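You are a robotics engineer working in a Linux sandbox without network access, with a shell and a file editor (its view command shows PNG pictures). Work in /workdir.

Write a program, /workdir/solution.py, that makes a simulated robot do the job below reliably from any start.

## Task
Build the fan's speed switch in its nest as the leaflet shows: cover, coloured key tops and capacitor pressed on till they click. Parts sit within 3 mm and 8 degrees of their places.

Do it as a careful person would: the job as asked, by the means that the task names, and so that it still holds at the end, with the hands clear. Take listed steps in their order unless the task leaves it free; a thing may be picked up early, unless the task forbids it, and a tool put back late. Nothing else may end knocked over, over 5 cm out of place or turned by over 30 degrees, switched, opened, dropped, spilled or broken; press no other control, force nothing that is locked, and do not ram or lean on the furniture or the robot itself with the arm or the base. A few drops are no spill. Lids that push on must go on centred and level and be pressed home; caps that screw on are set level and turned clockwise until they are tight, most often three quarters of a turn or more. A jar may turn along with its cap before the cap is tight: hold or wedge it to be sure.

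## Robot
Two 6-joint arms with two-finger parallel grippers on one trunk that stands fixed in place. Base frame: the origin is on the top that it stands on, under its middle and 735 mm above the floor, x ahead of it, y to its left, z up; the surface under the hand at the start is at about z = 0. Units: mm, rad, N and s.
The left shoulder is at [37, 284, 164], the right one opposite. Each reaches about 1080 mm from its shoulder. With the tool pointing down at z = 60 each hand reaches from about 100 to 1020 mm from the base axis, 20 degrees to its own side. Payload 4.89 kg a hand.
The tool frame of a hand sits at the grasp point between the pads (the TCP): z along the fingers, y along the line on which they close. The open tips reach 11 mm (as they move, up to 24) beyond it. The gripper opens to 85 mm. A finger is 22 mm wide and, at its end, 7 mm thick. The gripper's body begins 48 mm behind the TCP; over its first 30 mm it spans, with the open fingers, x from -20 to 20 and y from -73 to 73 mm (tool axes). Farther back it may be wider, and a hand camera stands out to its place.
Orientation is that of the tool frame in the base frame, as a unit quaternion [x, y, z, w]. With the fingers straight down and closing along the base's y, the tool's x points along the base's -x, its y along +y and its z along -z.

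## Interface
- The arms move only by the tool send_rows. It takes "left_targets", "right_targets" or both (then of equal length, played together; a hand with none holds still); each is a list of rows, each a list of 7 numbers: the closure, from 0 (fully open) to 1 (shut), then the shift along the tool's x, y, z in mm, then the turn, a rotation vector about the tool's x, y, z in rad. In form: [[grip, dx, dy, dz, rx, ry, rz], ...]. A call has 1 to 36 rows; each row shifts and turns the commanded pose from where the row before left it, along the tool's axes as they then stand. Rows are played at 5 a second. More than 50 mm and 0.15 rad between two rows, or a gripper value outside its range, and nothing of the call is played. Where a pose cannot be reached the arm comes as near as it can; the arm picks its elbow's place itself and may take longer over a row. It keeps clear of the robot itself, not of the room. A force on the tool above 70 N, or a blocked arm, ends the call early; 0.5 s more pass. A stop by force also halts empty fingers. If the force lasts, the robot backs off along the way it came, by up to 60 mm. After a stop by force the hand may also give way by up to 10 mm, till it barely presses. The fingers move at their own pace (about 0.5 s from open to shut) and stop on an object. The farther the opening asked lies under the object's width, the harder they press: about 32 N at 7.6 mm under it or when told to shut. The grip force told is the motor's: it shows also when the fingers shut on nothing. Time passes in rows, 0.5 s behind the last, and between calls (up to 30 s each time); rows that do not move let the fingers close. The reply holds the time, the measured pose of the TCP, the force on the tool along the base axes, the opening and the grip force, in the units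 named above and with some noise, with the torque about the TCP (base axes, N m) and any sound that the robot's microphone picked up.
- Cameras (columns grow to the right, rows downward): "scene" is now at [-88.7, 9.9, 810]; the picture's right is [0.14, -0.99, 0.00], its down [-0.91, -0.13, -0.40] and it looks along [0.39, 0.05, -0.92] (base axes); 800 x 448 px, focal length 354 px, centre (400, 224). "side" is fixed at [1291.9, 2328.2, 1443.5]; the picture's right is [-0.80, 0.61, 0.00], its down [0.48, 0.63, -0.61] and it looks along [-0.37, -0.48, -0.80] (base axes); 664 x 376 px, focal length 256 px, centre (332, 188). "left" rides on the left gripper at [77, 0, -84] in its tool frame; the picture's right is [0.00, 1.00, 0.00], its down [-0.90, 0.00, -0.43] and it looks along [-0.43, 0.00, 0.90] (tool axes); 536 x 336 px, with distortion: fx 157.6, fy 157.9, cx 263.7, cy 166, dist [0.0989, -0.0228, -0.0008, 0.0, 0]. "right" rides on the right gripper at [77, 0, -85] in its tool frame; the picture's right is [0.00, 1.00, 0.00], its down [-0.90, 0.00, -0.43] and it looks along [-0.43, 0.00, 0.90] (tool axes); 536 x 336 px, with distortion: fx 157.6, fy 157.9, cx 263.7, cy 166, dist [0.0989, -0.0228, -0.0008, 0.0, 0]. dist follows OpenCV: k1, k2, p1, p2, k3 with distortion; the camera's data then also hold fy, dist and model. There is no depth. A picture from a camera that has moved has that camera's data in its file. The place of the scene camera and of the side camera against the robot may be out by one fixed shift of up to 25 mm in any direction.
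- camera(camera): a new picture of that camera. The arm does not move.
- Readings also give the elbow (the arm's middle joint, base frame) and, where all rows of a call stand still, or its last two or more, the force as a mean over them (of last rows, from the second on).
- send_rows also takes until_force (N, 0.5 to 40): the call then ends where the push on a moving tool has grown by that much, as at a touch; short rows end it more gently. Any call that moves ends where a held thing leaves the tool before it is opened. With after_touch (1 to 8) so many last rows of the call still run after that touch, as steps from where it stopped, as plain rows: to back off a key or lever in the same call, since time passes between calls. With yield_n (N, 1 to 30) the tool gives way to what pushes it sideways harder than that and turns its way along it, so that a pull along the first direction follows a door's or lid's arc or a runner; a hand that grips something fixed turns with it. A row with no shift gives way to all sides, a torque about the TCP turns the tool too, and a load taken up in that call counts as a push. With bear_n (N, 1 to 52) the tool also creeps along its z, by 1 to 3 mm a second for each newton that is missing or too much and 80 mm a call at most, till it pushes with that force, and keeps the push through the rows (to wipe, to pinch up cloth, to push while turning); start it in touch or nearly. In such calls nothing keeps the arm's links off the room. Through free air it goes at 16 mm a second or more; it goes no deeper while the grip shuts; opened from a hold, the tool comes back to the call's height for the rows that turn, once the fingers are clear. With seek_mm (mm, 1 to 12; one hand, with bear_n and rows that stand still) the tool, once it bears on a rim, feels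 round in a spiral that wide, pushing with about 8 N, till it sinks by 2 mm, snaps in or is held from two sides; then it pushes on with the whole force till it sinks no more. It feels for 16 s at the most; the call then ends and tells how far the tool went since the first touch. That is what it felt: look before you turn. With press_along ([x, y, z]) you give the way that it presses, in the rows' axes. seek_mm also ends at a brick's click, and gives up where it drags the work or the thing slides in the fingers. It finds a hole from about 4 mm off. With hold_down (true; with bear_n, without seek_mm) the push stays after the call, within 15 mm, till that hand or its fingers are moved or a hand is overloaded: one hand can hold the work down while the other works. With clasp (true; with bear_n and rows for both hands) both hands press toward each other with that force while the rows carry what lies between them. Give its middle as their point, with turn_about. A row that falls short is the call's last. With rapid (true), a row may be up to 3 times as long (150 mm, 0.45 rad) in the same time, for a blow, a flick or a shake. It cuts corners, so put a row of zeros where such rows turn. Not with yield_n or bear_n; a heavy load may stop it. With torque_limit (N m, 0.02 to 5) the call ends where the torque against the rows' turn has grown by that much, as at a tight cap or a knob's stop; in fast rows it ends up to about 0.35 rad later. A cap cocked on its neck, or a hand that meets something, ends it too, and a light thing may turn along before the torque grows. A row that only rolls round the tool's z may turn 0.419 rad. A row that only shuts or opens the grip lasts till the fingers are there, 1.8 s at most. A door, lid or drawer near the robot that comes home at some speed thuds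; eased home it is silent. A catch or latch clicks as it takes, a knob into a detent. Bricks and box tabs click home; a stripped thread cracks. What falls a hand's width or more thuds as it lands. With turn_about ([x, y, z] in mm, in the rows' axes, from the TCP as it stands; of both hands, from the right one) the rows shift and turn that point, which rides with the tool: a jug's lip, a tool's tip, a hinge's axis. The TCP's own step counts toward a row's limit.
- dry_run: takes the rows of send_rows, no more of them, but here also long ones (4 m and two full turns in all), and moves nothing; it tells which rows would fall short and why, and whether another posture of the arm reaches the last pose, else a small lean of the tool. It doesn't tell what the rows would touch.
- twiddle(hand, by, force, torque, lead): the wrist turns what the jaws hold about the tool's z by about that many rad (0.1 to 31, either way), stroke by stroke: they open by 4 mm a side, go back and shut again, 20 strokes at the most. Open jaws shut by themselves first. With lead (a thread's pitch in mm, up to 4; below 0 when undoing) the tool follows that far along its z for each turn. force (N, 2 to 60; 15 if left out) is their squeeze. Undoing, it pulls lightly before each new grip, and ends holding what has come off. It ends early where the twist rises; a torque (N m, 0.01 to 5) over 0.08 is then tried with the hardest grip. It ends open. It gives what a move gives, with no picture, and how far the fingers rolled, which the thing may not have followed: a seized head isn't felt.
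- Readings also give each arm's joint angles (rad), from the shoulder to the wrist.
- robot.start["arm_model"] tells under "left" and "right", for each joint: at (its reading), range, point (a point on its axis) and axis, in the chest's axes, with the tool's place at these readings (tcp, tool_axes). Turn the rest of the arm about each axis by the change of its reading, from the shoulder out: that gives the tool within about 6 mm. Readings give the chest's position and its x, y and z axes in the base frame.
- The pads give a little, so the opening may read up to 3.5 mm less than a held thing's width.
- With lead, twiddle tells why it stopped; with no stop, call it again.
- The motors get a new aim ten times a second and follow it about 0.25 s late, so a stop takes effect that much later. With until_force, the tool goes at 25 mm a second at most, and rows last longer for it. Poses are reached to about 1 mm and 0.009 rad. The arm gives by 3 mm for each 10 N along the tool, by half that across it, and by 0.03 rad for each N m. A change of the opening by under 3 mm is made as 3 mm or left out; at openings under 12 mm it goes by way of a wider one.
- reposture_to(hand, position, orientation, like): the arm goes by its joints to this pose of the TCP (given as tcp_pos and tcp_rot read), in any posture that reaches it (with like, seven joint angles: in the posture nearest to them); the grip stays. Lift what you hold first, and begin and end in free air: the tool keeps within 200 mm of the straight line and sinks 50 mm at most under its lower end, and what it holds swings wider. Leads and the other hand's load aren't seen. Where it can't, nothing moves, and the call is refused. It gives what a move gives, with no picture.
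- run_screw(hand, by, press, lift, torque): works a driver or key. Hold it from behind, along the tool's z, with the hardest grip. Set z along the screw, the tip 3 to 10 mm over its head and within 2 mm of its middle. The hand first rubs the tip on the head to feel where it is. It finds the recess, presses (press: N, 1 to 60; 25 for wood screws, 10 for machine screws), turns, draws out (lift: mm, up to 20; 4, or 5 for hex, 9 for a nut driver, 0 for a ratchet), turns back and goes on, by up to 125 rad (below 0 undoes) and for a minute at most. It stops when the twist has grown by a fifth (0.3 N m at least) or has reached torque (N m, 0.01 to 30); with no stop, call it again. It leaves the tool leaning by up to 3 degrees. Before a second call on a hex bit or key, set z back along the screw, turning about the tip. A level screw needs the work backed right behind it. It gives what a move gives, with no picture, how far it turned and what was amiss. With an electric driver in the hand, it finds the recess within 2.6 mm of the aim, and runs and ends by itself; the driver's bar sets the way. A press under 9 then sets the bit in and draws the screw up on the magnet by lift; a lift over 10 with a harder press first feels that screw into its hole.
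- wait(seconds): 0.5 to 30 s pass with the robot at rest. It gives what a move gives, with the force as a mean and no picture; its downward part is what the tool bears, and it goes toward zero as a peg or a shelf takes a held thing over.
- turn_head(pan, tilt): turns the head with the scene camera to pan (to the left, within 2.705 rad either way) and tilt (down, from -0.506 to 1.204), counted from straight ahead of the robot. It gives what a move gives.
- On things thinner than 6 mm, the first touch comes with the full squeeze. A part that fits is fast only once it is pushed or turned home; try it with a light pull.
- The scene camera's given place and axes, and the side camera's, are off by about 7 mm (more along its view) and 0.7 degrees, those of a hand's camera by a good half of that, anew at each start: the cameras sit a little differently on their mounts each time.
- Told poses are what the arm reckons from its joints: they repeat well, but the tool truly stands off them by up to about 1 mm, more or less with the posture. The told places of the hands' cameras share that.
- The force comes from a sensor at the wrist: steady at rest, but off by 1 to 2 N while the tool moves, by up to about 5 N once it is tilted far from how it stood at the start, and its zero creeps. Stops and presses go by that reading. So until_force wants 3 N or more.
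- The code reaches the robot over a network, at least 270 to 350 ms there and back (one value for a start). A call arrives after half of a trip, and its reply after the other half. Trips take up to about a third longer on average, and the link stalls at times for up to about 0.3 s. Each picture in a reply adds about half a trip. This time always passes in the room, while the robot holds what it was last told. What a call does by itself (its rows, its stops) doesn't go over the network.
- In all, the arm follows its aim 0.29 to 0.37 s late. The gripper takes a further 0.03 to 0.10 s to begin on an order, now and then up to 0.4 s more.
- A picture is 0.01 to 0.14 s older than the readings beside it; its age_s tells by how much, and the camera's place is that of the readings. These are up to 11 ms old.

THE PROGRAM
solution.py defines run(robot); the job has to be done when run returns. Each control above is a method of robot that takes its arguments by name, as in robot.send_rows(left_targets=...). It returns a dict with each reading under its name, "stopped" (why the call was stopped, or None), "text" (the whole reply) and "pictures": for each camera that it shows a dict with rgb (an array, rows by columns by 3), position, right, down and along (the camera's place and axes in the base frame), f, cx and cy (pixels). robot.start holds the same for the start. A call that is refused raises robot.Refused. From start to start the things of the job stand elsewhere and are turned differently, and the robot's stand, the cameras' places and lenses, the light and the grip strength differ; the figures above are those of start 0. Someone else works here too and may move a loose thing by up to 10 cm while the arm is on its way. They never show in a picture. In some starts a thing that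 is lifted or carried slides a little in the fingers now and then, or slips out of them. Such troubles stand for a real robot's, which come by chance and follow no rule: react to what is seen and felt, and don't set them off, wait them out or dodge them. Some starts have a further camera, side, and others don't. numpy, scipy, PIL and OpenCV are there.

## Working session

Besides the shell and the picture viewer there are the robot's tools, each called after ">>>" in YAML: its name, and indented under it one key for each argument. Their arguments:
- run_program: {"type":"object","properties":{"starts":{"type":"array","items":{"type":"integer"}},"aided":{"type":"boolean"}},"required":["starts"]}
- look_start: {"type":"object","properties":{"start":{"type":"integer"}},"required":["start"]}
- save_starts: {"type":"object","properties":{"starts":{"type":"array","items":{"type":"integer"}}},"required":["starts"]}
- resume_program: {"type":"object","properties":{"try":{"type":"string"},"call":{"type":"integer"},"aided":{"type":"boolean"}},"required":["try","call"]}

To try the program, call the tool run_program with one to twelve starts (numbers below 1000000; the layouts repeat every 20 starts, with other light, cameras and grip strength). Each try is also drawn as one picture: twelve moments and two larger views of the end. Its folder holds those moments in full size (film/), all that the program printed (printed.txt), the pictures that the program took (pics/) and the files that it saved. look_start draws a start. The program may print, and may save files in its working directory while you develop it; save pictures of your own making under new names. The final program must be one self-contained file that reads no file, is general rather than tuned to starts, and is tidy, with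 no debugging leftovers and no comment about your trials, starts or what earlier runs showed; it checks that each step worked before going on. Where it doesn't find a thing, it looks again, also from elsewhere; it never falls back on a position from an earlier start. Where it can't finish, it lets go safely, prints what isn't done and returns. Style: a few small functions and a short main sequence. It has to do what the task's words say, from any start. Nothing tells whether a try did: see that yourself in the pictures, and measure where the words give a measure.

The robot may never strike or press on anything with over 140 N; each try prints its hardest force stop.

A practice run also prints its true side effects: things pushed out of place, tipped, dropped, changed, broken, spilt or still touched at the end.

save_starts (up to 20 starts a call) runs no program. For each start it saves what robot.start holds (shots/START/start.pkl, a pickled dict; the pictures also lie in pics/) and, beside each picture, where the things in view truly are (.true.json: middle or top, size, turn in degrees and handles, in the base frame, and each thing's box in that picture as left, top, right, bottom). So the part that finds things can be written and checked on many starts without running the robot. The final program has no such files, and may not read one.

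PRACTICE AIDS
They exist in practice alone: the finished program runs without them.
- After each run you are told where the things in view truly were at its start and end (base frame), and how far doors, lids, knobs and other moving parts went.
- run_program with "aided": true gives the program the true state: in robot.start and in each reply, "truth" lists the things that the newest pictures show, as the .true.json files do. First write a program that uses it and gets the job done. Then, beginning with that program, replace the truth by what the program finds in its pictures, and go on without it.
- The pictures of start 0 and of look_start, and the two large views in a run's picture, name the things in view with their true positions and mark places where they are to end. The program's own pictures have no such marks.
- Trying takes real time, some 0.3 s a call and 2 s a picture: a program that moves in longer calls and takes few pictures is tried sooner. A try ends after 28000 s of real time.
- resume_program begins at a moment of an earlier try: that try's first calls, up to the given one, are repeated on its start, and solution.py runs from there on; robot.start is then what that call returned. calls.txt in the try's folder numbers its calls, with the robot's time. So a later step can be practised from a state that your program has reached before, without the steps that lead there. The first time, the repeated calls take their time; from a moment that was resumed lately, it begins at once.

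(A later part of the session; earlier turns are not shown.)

>>> run_program:
  starts: [501,502,504,507,509,510,511,512,513,514,516,518]
  aided: false

```text
start 501: the program ran to its end; ended at 839 s after 504 calls; force stops 0; side effects: none; picture: runs/049_start501/film.png
truly, at the start (base frame, mm): latch bar middle [430.0, 240.0, 19.0], turned -90.0 degrees; contact strip middle [375.0, 240.0, 19.0], turned -90.0 degrees; key plunger middle [185.0, -163.0, 17.0], turned 104.0 degrees; key spring middle [240.0, 361.0, 24.0], turned -151.0 degrees; key plunger middle [295.0, -219.0, 29.0], turned -168.0 degrees; key spring middle [297.0, 273.0, 24.0], turned -22.0 degrees; key plunger middle [241.0, -199.0, 29.0], turned -132.0 degrees; key plunger middle [277.0, -325.0, 29.0], turned -105.0 degrees; red key top middle [337.0, 226.0, 19.0], turned 101.0 degrees; white key top middle [496.0, 36.0, 19.0], turned 3.0 degrees; yellow key top middle [416.0, -313.0, 19.0], turned 13.0 degrees; green key top middle [357.0, -265.0, 19.0], turned 37.0 degrees; switch cover middle [462.0, -214.0, 25.0], turned -47.0 degrees; run capacitor middle [410.0, 433.0, 20.0], turned 95.0 degrees; speed switch leaflet middle [632.0, 50.0, 133.0], turned -90.0 degrees; speed switch board middle [360.0, 50.0, 11.0], turned -90.0 degrees
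truly, at the end (base frame, mm): key plunger middle [360.0, 14.0, 48.0], turned -105.0 degrees; red key top middle [360.0, 85.0, 64.0], turned 101.0 degrees; white key top middle [360.0, 61.0, 64.0], turned 4.0 degrees; yellow key top middle [360.0, 38.0, 64.0], turned 13.0 degrees; green key top middle [360.0, 14.0, 64.0], turned 37.0 degrees; switch cover middle [360.0, 49.0, 35.0], turned -90.0 degrees; run capacitor middle [360.0, -33.0, 36.0], turned -90.0 degrees; speed switch board middle [360.0, 50.0, 11.0], turned -90.0 degrees

start 502: the program ran to its end; ended at 1070 s after 645 calls; force stops 0; side effects: none; picture: runs/049_start502/film.png
truly, at the start (base frame, mm): latch bar middle [380.0, 190.0, 19.0], turned -90.0 degrees; contact strip middle [325.0, 190.0, 19.0], turned -90.0 degrees; key plunger middle [204.0, -249.0, 29.0], turned 4.0 degrees; key plunger middle [249.0, -243.0, 29.0], turned -168.0 degrees; key plunger middle [129.0, -165.0, 17.0], turned 94.0 degrees; key plunger middle [161.0, -322.0, 29.0], turned -38.0 degrees; red key top middle [451.0, -22.0, 19.0], turned -164.0 degrees; white key top middle [373.0, -100.0, 19.0], turned -52.0 degrees; yellow key top middle [294.0, -268.0, 19.0], turned 113.0 degrees; green key top middle [306.0, -390.0, 19.0], turned 63.0 degrees; switch cover middle [346.0, -255.0, 25.0], turned -91.0 degrees; run capacitor middle [408.0, 320.0, 20.0], turned -127.0 degrees; speed switch leaflet middle [582.0, 0.0, 133.0], turned -90.0 degrees; switch housing middle [310.0, -20.0, 29.0], turned -90.0 degrees; speed switch board middle [310.0, 0.0, 11.0], turned -90.0 degrees
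truly, at the end (base frame, mm): latch bar middle [325.0, 0.0, 24.0], turned -90.0 degrees; contact strip middle [296.0, 0.0, 24.0], turned -90.0 degrees; key plunger middle [310.0, -37.0, 48.0], turned -12.0 degrees; red key top middle [310.0, 36.0, 64.0], turned -163.0 degrees; white key top middle [311.0, 11.0, 64.0], turned -52.0 degrees; yellow key top middle [310.0, -13.0, 64.0], turned 115.0 degrees; green key top middle [310.0, -37.0, 64.0], turned 63.0 degrees; switch cover middle [310.0, -1.0, 35.0], turned -90.0 degrees; run capacitor middle [310.0, -83.0, 36.0], turned -90.0 degrees

start 504: the program ran to its end; ended at 882 s after 543 calls; force stops 0; side effects: none; picture: runs/049_start504/film.png
truly, at the start (base frame, mm): latch bar middle [430.0, 190.0, 19.0], turned -90.0 degrees; contact strip middle [375.0, 190.0, 19.0], turned -90.0 degrees; key spring middle [306.0, 161.0, 24.0], turned 162.0 degrees; red key top middle [387.0, -198.0, 19.0], turned 34.0 degrees; white key top middle [488.0, -89.0, 19.0], turned 74.0 degrees; yellow key top middle [352.0, -238.0, 19.0], turned -176.0 degrees; green key top middle [375.0, -350.0, 19.0], turned -54.0 degrees; switch cover middle [473.0, -254.0, 25.0], turned -178.0 degrees; run capacitor middle [348.0, 408.0, 20.0], turned 92.0 degrees; speed switch leaflet middle [632.0, 0.0, 133.0], turned -90.0 degrees; speed switch board middle [360.0, 0.0, 11.0], turned -90.0 degrees; switch housing middle [360.0, -20.0, 29.0], turned -90.0 degrees
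truly, at the end (base frame, mm): latch bar middle [375.0, 0.0, 24.0], turned -90.0 degrees; contact strip middle [345.0, 0.0, 24.0], turned -90.0 degrees; key plunger middle [361.0, -36.0, 48.0], turned -174.0 degrees; red key top middle [360.0, 36.0, 64.0], turned 34.0 degrees; white key top middle [360.0, 12.0, 64.0], turned 75.0 degrees; yellow key top middle [360.0, -13.0, 64.0], turned -176.0 degrees; green key top middle [361.0, -36.0, 64.0], turned -54.0 degrees; switch cover middle [360.0, 0.0, 35.0], turned -90.0 degrees; run capacitor middle [361.0, -82.0, 36.0], turned -90.0 degrees

start 507: the program ran to its end; ended at 954 s after 587 calls; force stops 0; side effects: none; picture: runs/049_start507/film.png
truly, at the start (base frame, mm): latch bar middle [430.0, 140.0, 19.0], turned -90.0 degrees; contact strip middle [375.0, 140.0, 19.0], turned -90.0 degrees; key plunger middle [281.0, -317.0, 29.0], turned 112.0 degrees; key plunger middle [224.0, -244.0, 29.0], turned -82.0 degrees; key plunger middle [298.0, -387.0, 29.0], turned -15.0 degrees; red key top middle [414.0, -268.0, 19.0], turned 155.0 degrees; white key top middle [464.0, -120.0, 19.0], turned -50.0 degrees; yellow key top middle [345.0, -300.0, 19.0], turned -90.0 degrees; green key top middle [486.0, -279.0, 19.0], turned 163.0 degrees; switch cover middle [464.0, -370.0, 25.0], turned 38.0 degrees; run capacitor middle [425.0, 303.0, 20.0], turned -28.0 degrees; speed switch leaflet middle [632.0, -50.0, 133.0], turned -90.0 degrees; speed switch board middle [360.0, -50.0, 11.0], turned -90.0 degrees; switch housing middle [360.0, -70.0, 29.0], turned -90.0 degrees
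truly, at the end (base frame, mm): key plunger middle [360.0, -37.0, 48.0], turned 112.0 degrees; key plunger middle [361.0, -13.0, 48.0], turned -81.0 degrees; red key top middle [361.0, -13.0, 64.0], turned 156.0 degrees; white key top middle [360.0, -37.0, 64.0], turned -50.0 degrees; yellow key top middle [361.0, -62.0, 64.0], turned -90.0 degrees; green key top middle [361.0, -85.0, 64.0], turned 163.0 degrees; switch cover middle [361.0, -50.0, 35.0], turned -90.0 degrees; run capacitor middle [360.0, -132.0, 36.0], turned -90.0 degrees; switch housing middle [361.0, -70.0, 29.0], turned -90.0 degrees; speed switch board middle [360.0, -50.0, 11.0], turned -90.0 degrees

start 509: the program ran to its end; ended at 862 s after 506 calls; force stops 0; side effects: none; picture: runs/049_start509/film.png
truly, at the start (base frame, mm): latch bar middle [430.0, 140.0, 19.0], turned -90.0 degrees; contact strip middle [375.0, 140.0, 19.0], turned -90.0 degrees; key plunger middle [232.0, -177.0, 29.0], turned -173.0 degrees; key plunger middle [303.0, -140.0, 29.0], turned -76.0 degrees; key plunger middle [309.0, -225.0, 29.0], turned 119.0 degrees; red key top middle [480.0, -113.0, 19.0], turned -96.0 degrees; white key top middle [353.0, -186.0, 19.0], turned 75.0 degrees; yellow key top middle [331.0, -399.0, 19.0], turned 0.0 degrees; green key top middle [483.0, -340.0, 19.0], turned 83.0 degrees; switch cover middle [423.0, -349.0, 25.0], turned -77.0 degrees; run capacitor middle [418.0, 349.0, 20.0], turned 8.0 degrees; speed switch leaflet middle [632.0, -50.0, 133.0], turned -90.0 degrees; speed switch board middle [360.0, -50.0, 11.0], turned -90.0 degrees; switch housing middle [360.0, -70.0, 29.0], turned -90.0 degrees
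truly, at the end (base frame, mm): latch bar middle [375.0, -50.0, 24.0], turned -90.0 degrees; contact strip middle [346.0, -50.0, 24.0], turned -90.0 degrees; red key top middle [360.0, -15.0, 64.0], turned -96.0 degrees; white key top middle [360.0, -39.0, 64.0], turned 74.0 degrees; yellow key top middle [360.0, -63.0, 64.0], turned 1.0 degrees; green key top middle [360.0, -86.0, 64.0], turned 81.0 degrees; switch cover middle [360.0, -51.0, 35.0], turned -90.0 degrees; run capacitor middle [360.0, -133.0, 37.0], turned -90.0 degrees; switch housing middle [360.0, -71.0, 29.0], turned -90.0 degrees; speed switch board middle [360.0, -50.0, 11.0], turned -90.0 degrees

start 510: the program ran to its end; ended at 1016 s after 607 calls; force stops 0; side effects: none; picture: runs/049_start510/film.png
truly, at the start (base frame, mm): latch bar middle [430.0, 240.0, 19.0], turned -90.0 degrees; contact strip middle [375.0, 240.0, 19.0], turned -90.0 degrees; key plunger middle [184.0, -149.0, 17.0], turned 151.0 degrees; key plunger middle [170.0, -178.0, 7.0], turned 57.0 degrees; key plunger middle [265.0, -105.0, 29.0], turned -2.0 degrees; key plunger middle [218.0, -295.0, 29.0], turned 53.0 degrees; red key top middle [457.0, -44.0, 19.0], turned -146.0 degrees; white key top middle [385.0, -102.0, 19.0], turned 76.0 degrees; yellow key top middle [364.0, -254.0, 19.0], turned -61.0 degrees; green key top middle [370.0, -317.0, 19.0], turned -126.0 degrees; switch cover middle [450.0, -183.0, 25.0], turned 77.0 degrees; run capacitor middle [334.0, 350.0, 20.0], turned 151.0 degrees; speed switch leaflet middle [632.0, 50.0, 133.0], turned -90.0 degrees; switch housing middle [360.0, 30.0, 29.0], turned -90.0 degrees; speed switch board middle [360.0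, 50.0, 11.0], turned -90.0 degrees
truly, at the end (base frame, mm): latch bar middle [374.0, 49.0, 24.0], turned -90.0 degrees; contact strip middle [345.0, 50.0, 24.0], turned -90.0 degrees; key plunger middle [360.0, 38.0, 48.0], turned 54.0 degrees; key plunger middle [360.0, 85.0, 48.0], turned -1.0 degrees; key plunger middle [359.0, 13.0, 48.0], turned 91.0 degrees; red key top middle [360.0, 85.0, 64.0], turned -146.0 degrees; white key top middle [360.0, 61.0, 64.0], turned 75.0 degrees; yellow key top middle [360.0, 38.0, 64.0], turned -58.0 degrees; green key top middle [359.0, 13.0, 64.0], turned -126.0 degrees; switch cover middle [360.0, 50.0, 35.0], turned -90.0 degrees; run capacitor middle [359.0, -32.0, 36.0], turned -90.0 degrees; speed switch board middle [360.0, 50.0, 11.0], turned -90.0 degrees

start 511: the program ran to its end; ended at 886 s after 540 calls; force stops 0; side effects: none; picture: runs/049_start511/film.png
truly, at the start (base frame, mm): latch bar middle [430.0, 190.0, 19.0], turned -90.0 degrees; contact strip middle [375.0, 190.0, 19.0], turned -90.0 degrees; key plunger middle [304.0, -369.0, 29.0], turned -64.0 degrees; key plunger middle [215.0, -298.0, 29.0], turned -28.0 degrees; red key top middle [464.0, -55.0, 19.0], turned -107.0 degrees; white key top middle [435.0, -175.0, 19.0], turned 128.0 degrees; yellow key top middle [483.0, -229.0, 19.0], turned -84.0 degrees; green key top middle [514.0, -280.0, 19.0], turned 120.0 degrees; switch cover middle [393.0, -365.0, 25.0], turned 155.0 degrees; run capacitor middle [326.0, 336.0, 20.0], turned -150.0 degrees; speed switch leaflet middle [632.0, 0.0, 133.0], turned -90.0 degrees; switch housing middle [360.0, -20.0, 29.0], turned -90.0 degrees; speed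 switch board middle [360.0, 0.0, 11.0], turned -90.0 degrees
truly, at the end (base frame, mm): key plunger middle [360.0, 35.0, 48.0], turned 30.0 degrees; red key top middle [360.0, 35.0, 64.0], turned -106.0 degrees; white key top middle [361.0, 11.0, 64.0], turned 129.0 degrees; yellow key top middle [360.0, -12.0, 64.0], turned -82.0 degrees; green key top middle [360.0, -37.0, 64.0], turned 30.0 degrees; switch cover middle [360.0, 0.0, 35.0], turned -90.0 degrees; run capacitor middle [360.0, -82.0, 36.0], turned -90.0 degrees

start 512: the program ran to its end; ended at 951 s after 548 calls; force stops 0; side effects: none; picture: runs/049_start512/film.png
truly, at the start (base frame, mm): latch bar middle [430.0, 140.0, 19.0], turned -90.0 degrees; contact strip middle [375.0, 140.0, 19.0], turned -90.0 degrees; red key top middle [496.0, -200.0, 19.0], turned 76.0 degrees; white key top middle [445.0, -151.0, 19.0], turned 52.0 degrees; yellow key top middle [483.0, -284.0, 19.0], turned 3.0 degrees; green key top middle [363.0, -295.0, 19.0], turned 21.0 degrees; switch cover middle [448.0, -387.0, 25.0], turned -131.0 degrees; run capacitor middle [505.0, 200.0, 20.0], turned -40.0 degrees; speed switch leaflet middle [634.0, -69.0, 133.0], turned -90.0 degrees; speed switch board middle [360.0, -50.0, 11.0], turned -90.0 degrees; switch housing middle [360.0, -70.0, 29.0], turned -90.0 degrees
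truly, at the end (base frame, mm): latch bar middle [374.0, -51.0, 24.0], turned -90.0 degrees; contact strip middle [346.0, -50.0, 24.0], turned -90.0 degrees; key plunger middle [360.0, -38.0, 48.0], turned 47.0 degrees; key plunger middle [360.0, -14.0, 48.0], turned 40.0 degrees; red key top middle [360.0, -14.0, 64.0], turned 73.0 degrees; white key top middle [360.0, -38.0, 64.0], turned 51.0 degrees; yellow key top middle [360.0, -62.0, 64.0], turned 3.0 degrees; green key top middle [360.0, -86.0, 64.0], turned 21.0 degrees; switch cover middle [360.0, -50.0, 35.0], turned -90.0 degrees; run capacitor middle [360.0, -132.0, 37.0], turned -90.0 degrees; switch housing middle [360.0, -70.0, 29.0], turned -90.0 degrees; speed switch board middle [360.0, -50.0, 11.0], turned -90.0 degrees; speed switch leaflet middle [634.0, -69.0, 133.0], turned -90.0 degrees

start 513: the program ran to its end; ended at 1104 s after 664 calls; force stops 0; side effects: none; picture: runs/049_start513/film.png
truly, at the start (base frame, mm): latch bar middle [430.0, 240.0, 19.0], turned -90.0 degrees; contact strip middle [375.0, 240.0, 19.0], turned -90.0 degrees; key plunger middle [232.0, -116.0, 29.0], turned 30.0 degrees; key plunger middle [299.0, -300.0, 29.0], turned -38.0 degrees; key plunger middle [252.0, -192.0, 29.0], turned -45.0 degrees; key plunger middle [222.0, -313.0, 29.0], turned 9.0 degrees; red key top middle [464.0, 39.0, 19.0], turned 173.0 degrees; white key top middle [458.0, 116.0, 19.0], turned 103.0 degrees; yellow key top middle [509.0, -196.0, 19.0], turned 67.0 degrees; green key top middle [474.0, -265.0, 19.0], turned 57.0 degrees; switch cover middle [410.0, -260.0, 25.0], turned -93.0 degrees; run capacitor middle [448.0, 361.0, 20.0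], turned 180.0 degrees; speed switch leaflet middle [632.0, 50.0, 133.0], turned -90.0 degrees; speed switch board middle [360.0, 50.0, 11.0], turned -90.0 degrees; switch housing middle [360.0, 30.0, 29.0], turned -90.0 degrees
truly, at the end (base frame, mm): key plunger middle [360.0, 85.0, 48.0], turned 31.0 degrees; key plunger middle [360.0, 61.0, 48.0], turned -45.0 degrees; key plunger middle [361.0, 14.0, 48.0], turned 45.0 degrees; red key top middle [360.0, 85.0, 64.0], turned 173.0 degrees; white key top middle [360.0, 61.0, 64.0], turned 103.0 degrees; yellow key top middle [360.0, 37.0, 64.0], turned 69.0 degrees; green key top middle [361.0, 14.0, 64.0], turned 57.0 degrees; switch cover middle [360.0, 49.0, 35.0], turned -90.0 degrees; run capacitor middle [361.0, -33.0, 37.0], turned -90.0 degrees; speed switch board middle [360.0, 50.0, 11.0], turned -90.0 degrees

start 514: the program ran to its end; ended at 876 s after 534 calls; force stops 0; side effects: none; picture: runs/049_start514/film.png
truly, at the start (base frame, mm): latch bar middle [430.0, 240.0, 19.0], turned -90.0 degrees; contact strip middle [375.0, 240.0, 19.0], turned -90.0 degrees; key plunger middle [302.0, -45.0, 29.0], turned 38.0 degrees; key plunger middle [240.0, -206.0, 29.0], turned -72.0 degrees; key plunger middle [235.0, -73.0, 29.0], turned 75.0 degrees; key plunger middle [249.0, -324.0, 29.0], turned -92.0 degrees; red key top middle [452.0, -49.0, 19.0], turned 59.0 degrees; white key top middle [451.0, -119.0, 19.0], turned -64.0 degrees; yellow key top middle [410.0, -319.0, 19.0], turned 52.0 degrees; switch cover middle [466.0, -255.0, 25.0], turned -10.0 degrees; run capacitor middle [338.0, 301.0, 20.0], turned -163.0 degrees; speed switch leaflet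 middle [636.0, 66.0, 133.0], turned -91.0 degrees; speed switch board middle [360.0, 50.0, 11.0], turned -90.0 degrees; switch housing middle [360.0, 30.0, 29.0], turned -90.0 degrees
truly, at the end (base frame, mm): contact strip middle [346.0, 50.0, 24.0], turned -90.0 degrees; key plunger middle [361.0, 86.0, 48.0], turned 38.0 degrees; key plunger middle [360.0, 62.0, 48.0], turned 75.0 degrees; key plunger middle [360.0, 14.0, 48.0], turned -55.0 degrees; red key top middle [361.0, 86.0, 64.0], turned 59.0 degrees; white key top middle [360.0, 62.0, 64.0], turned -63.0 degrees; yellow key top middle [361.0, 38.0, 64.0], turned 52.0 degrees; green key top middle [360.0, 14.0, 64.0], turned -174.0 degrees; switch cover middle [360.0, 50.0, 35.0], turned -90.0 degrees; run capacitor middle [360.0, -33.0, 36.0], turned -90.0 degrees; speed switch board middle [360.0, 50.0, 11.0], turned -90.0 degrees; speed switch leaflet middle [636.0, 66.0, 133.0], turned -91.0 degrees

start 516: the program ran to its end; ended at 841 s after 511 calls; force stops 0; side effects: none; picture: runs/049_start516/film.png
truly, at the start (base frame, mm): latch bar middle [430.0, 240.0, 19.0], turned -90.0 degrees; contact strip middle [375.0, 240.0, 19.0], turned -90.0 degrees; red key top middle [375.0, -120.0, 19.0], turned 35.0 degrees; white key top middle [460.0, 86.0, 19.0], turned 102.0 degrees; yellow key top middle [356.0, -253.0, 19.0], turned 73.0 degrees; green key top middle [354.0, -305.0, 19.0], turned -150.0 degrees; switch cover middle [455.0, -251.0, 25.0], turned -162.0 degrees; run capacitor middle [321.0, 235.0, 20.0], turned 35.0 degrees; speed switch leaflet middle [636.0, 41.0, 133.0], turned -90.0 degrees; speed switch board middle [360.0, 50.0, 11.0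], turned -90.0 degrees; switch housing middle [360.0, 30.0, 29.0], turned -90.0 degrees
truly, at the end (base frame, mm): latch bar middle [375.0, 49.0, 24.0], turned -90.0 degrees; contact strip middle [346.0, 50.0, 24.0], turned -90.0 degrees; key plunger middle [360.0, 13.0, 48.0], turned 11.0 degrees; red key top middle [361.0, 85.0, 64.0], turned 33.0 degrees; white key top middle [361.0, 61.0, 64.0], turned 102.0 degrees; yellow key top middle [361.0, 38.0, 64.0], turned 73.0 degrees; green key top middle [360.0, 13.0, 64.0], turned -150.0 degrees; switch cover middle [361.0, 49.0, 35.0], turned -90.0 degrees; run capacitor middle [361.0, -32.0, 37.0], turned -90.0 degrees; speed switch board middle [360.0, 50.0, 11.0], turned -90.0 degrees

start 518: the program ran to its end; ended at 946 s after 531 calls; force stops 0; side effects: none; picture: runs/049_start518/film.png
truly, at the start (base frame, mm): latch bar middle [430.0, 240.0, 19.0], turned -90.0 degrees; contact strip middle [375.0, 240.0, 19.0], turned -90.0 degrees; key plunger middle [283.0, -52.0, 29.0], turned 113.0 degrees; key plunger middle [226.0, -125.0, 29.0], turned 15.0 degrees; key plunger middle [288.0, -245.0, 29.0], turned 65.0 degrees; key plunger middle [180.0, -228.0, 17.0], turned 158.0 degrees; red key top middle [498.0, -1.0, 19.0], turned -23.0 degrees; white key top middle [477.0, -60.0, 19.0], turned 63.0 degrees; yellow key top middle [447.0, -213.0, 19.0], turned -145.0 degrees; green key top middle [371.0, -197.0, 19.0], turned 98.0 degrees; switch cover middle [363.0, -330.0, 25.0], turned -17.0 degrees; run capacitor middle [496.0, 273.0, 20.0], turned 71.0 degrees; speed switch leaflet middle [638.0, 72.0, 133.0], turned -90.0 degrees; switch housing middle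 [360.0, 30.0, 29.0], turned -90.0 degrees; speed switch board middle [360.0, 50.0, 11.0], turned -90.0 degrees
truly, at the end (base frame, mm): key plunger middle [359.0, 85.0, 48.0], turned 113.0 degrees; key plunger middle [359.0, 14.0, 48.0], turned -135.0 degrees; red key top middle [359.0, 85.0, 64.0], turned -23.0 degrees; white key top middle [360.0, 61.0, 64.0], turned 63.0 degrees; yellow key top middle [360.0, 38.0, 64.0], turned -145.0 degrees; green key top middle [359.0, 14.0, 64.0], turned 97.0 degrees; switch cover middle [360.0, 49.0, 35.0], turned -90.0 degrees; run capacitor middle [360.0, -33.0, 36.0], turned -90.0 degrees; speed switch board middle [360.0, 50.0, 11.0], turned -90.0 degrees; speed switch leaflet middle [638.0, 72.0, 133.0], turned -90.0 degrees
```

```bash
cd /workdir; cmp solution.py solution_049.py && echo same; for d in runs/049_start5*; do echo "$d: printed=[$(cat $d/printed.txt 2>/dev/null | head -3)] calls=$(wc -l < $d/calls.txt) same=$(cmp -s $d/solution.py solution.py && echo y)"; done; ls runs/049_start501 runs/049_start501/film; tail -5 runs/049_start501/calls.txt
```

```text
same
runs/049_start501: printed=[] calls=504 same=y
runs/049_start502: printed=[] calls=645 same=y
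runs/049_start504: printed=[] calls=543 same=y
runs/049_start507: printed=[] calls=587 same=y
runs/049_start509: printed=[] calls=506 same=y
runs/049_start510: printed=[] calls=607 same=y
runs/049_start511: printed=[] calls=540 same=y
runs/049_start512: printed=[] calls=548 same=y
runs/049_start513: printed=[] calls=664 same=y
runs/049_start514: printed=[] calls=534 same=y
runs/049_start516: printed=[] calls=511 same=y
runs/049_start518: printed=[] calls=531 same=y
runs/049_start501:
calls.txt
film
film.png
pics
printed.txt
solution.py

runs/049_start501/film:
00_0s.png
01_25s.png
02_68s.png
03_95s.png
04_120s.png
05_206s.png
06_258s.png
07_360s.png
08_447s.png
09_557s.png
10_766s.png
11_839s.png
500 830.8 s send_rows
501 832.2 s send_rows
502 833.7 s send_rows
503 837.2 s send_rows
504 838.4 s send_rows
```

View /workdir/runs/049_start513/film.png

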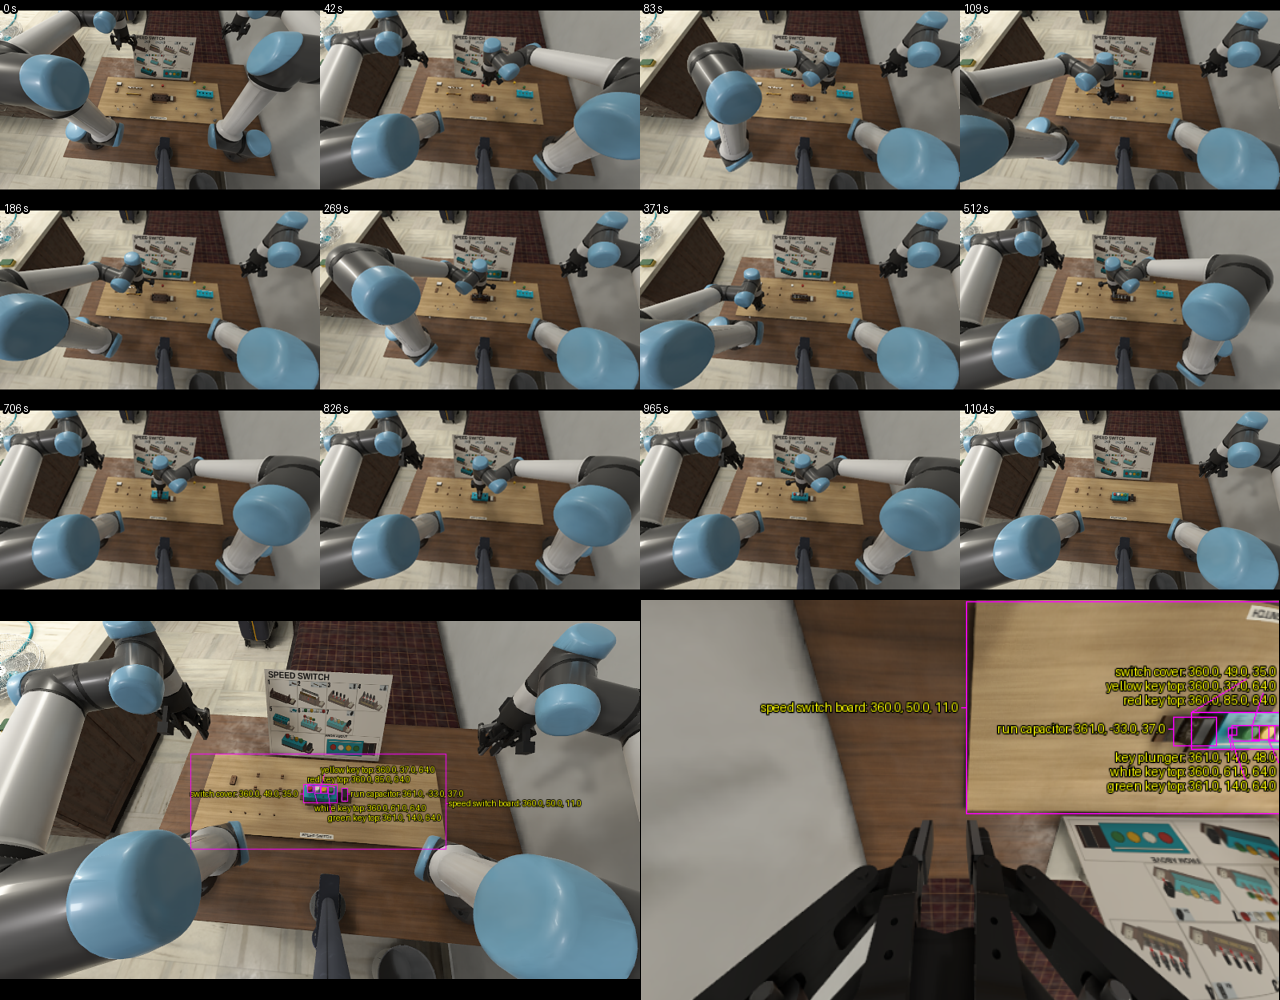

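```bash
cd /workdir
python3 - <<'E'
import glob, cv2, numpy as np
tiles=[]
for d in sorted(glob.glob('runs/049_start5*')):
    f=sorted(glob.glob(d+'/film/*.png'))[-1]
    im=cv2.imread(f); h,w=im.shape[:2]
    hsv=cv2.cvtColor(im,cv2.COLOR_BGR2HSV)
    c=im[int(h*.30):int(h*.76), int(w*.24):int(w*.78)]
    c=cv2.resize(c,(660,int(660*c.shape[0]/c.shape[1])),interpolation=cv2.INTER_CUBIC)
    cv2.putText(c,d[-3:],(5,22),0,0.8,(0,255,255),2)
    tiles.append(c)
print(h,w,tiles[0].shape)
for k in range(2):
    t=tiles[6*k:6*k+6]
    cv2.imwrite(f'tmp/ends{k}.png',np.vstack([np.hstack(t[i:i+2]) for i in (0,2,4)]))
E
for d in runs/049_start5*; do echo "$d $(awk '{print $4}' $d/calls.txt | sort | uniq -c | tr '\n' ' ')"; done
```

```text
400 640 (350, 660, 3)
runs/049_start501      68 camera     104 dry_run     332 send_rows 
runs/049_start502      84 camera     147 dry_run     414 send_rows 
runs/049_start504      72 camera     120 dry_run     351 send_rows 
runs/049_start507      82 camera     120 dry_run     385 send_rows 
runs/049_start509      68 camera     102 dry_run     336 send_rows 
runs/049_start510      80 camera     133 dry_run     394 send_rows 
runs/049_start511      76 camera     115 dry_run     349 send_rows 
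runs/049_start512      82 camera     118 dry_run     348 send_rows 
runs/049_start513      82 camera     125 dry_run     457 send_rows 
runs/049_start514      72 camera     114 dry_run     348 send_rows 
runs/049_start516      70 camera     107 dry_run     334 send_rows 
runs/049_start518      70 camera     113 dry_run     348 send_rows 
```

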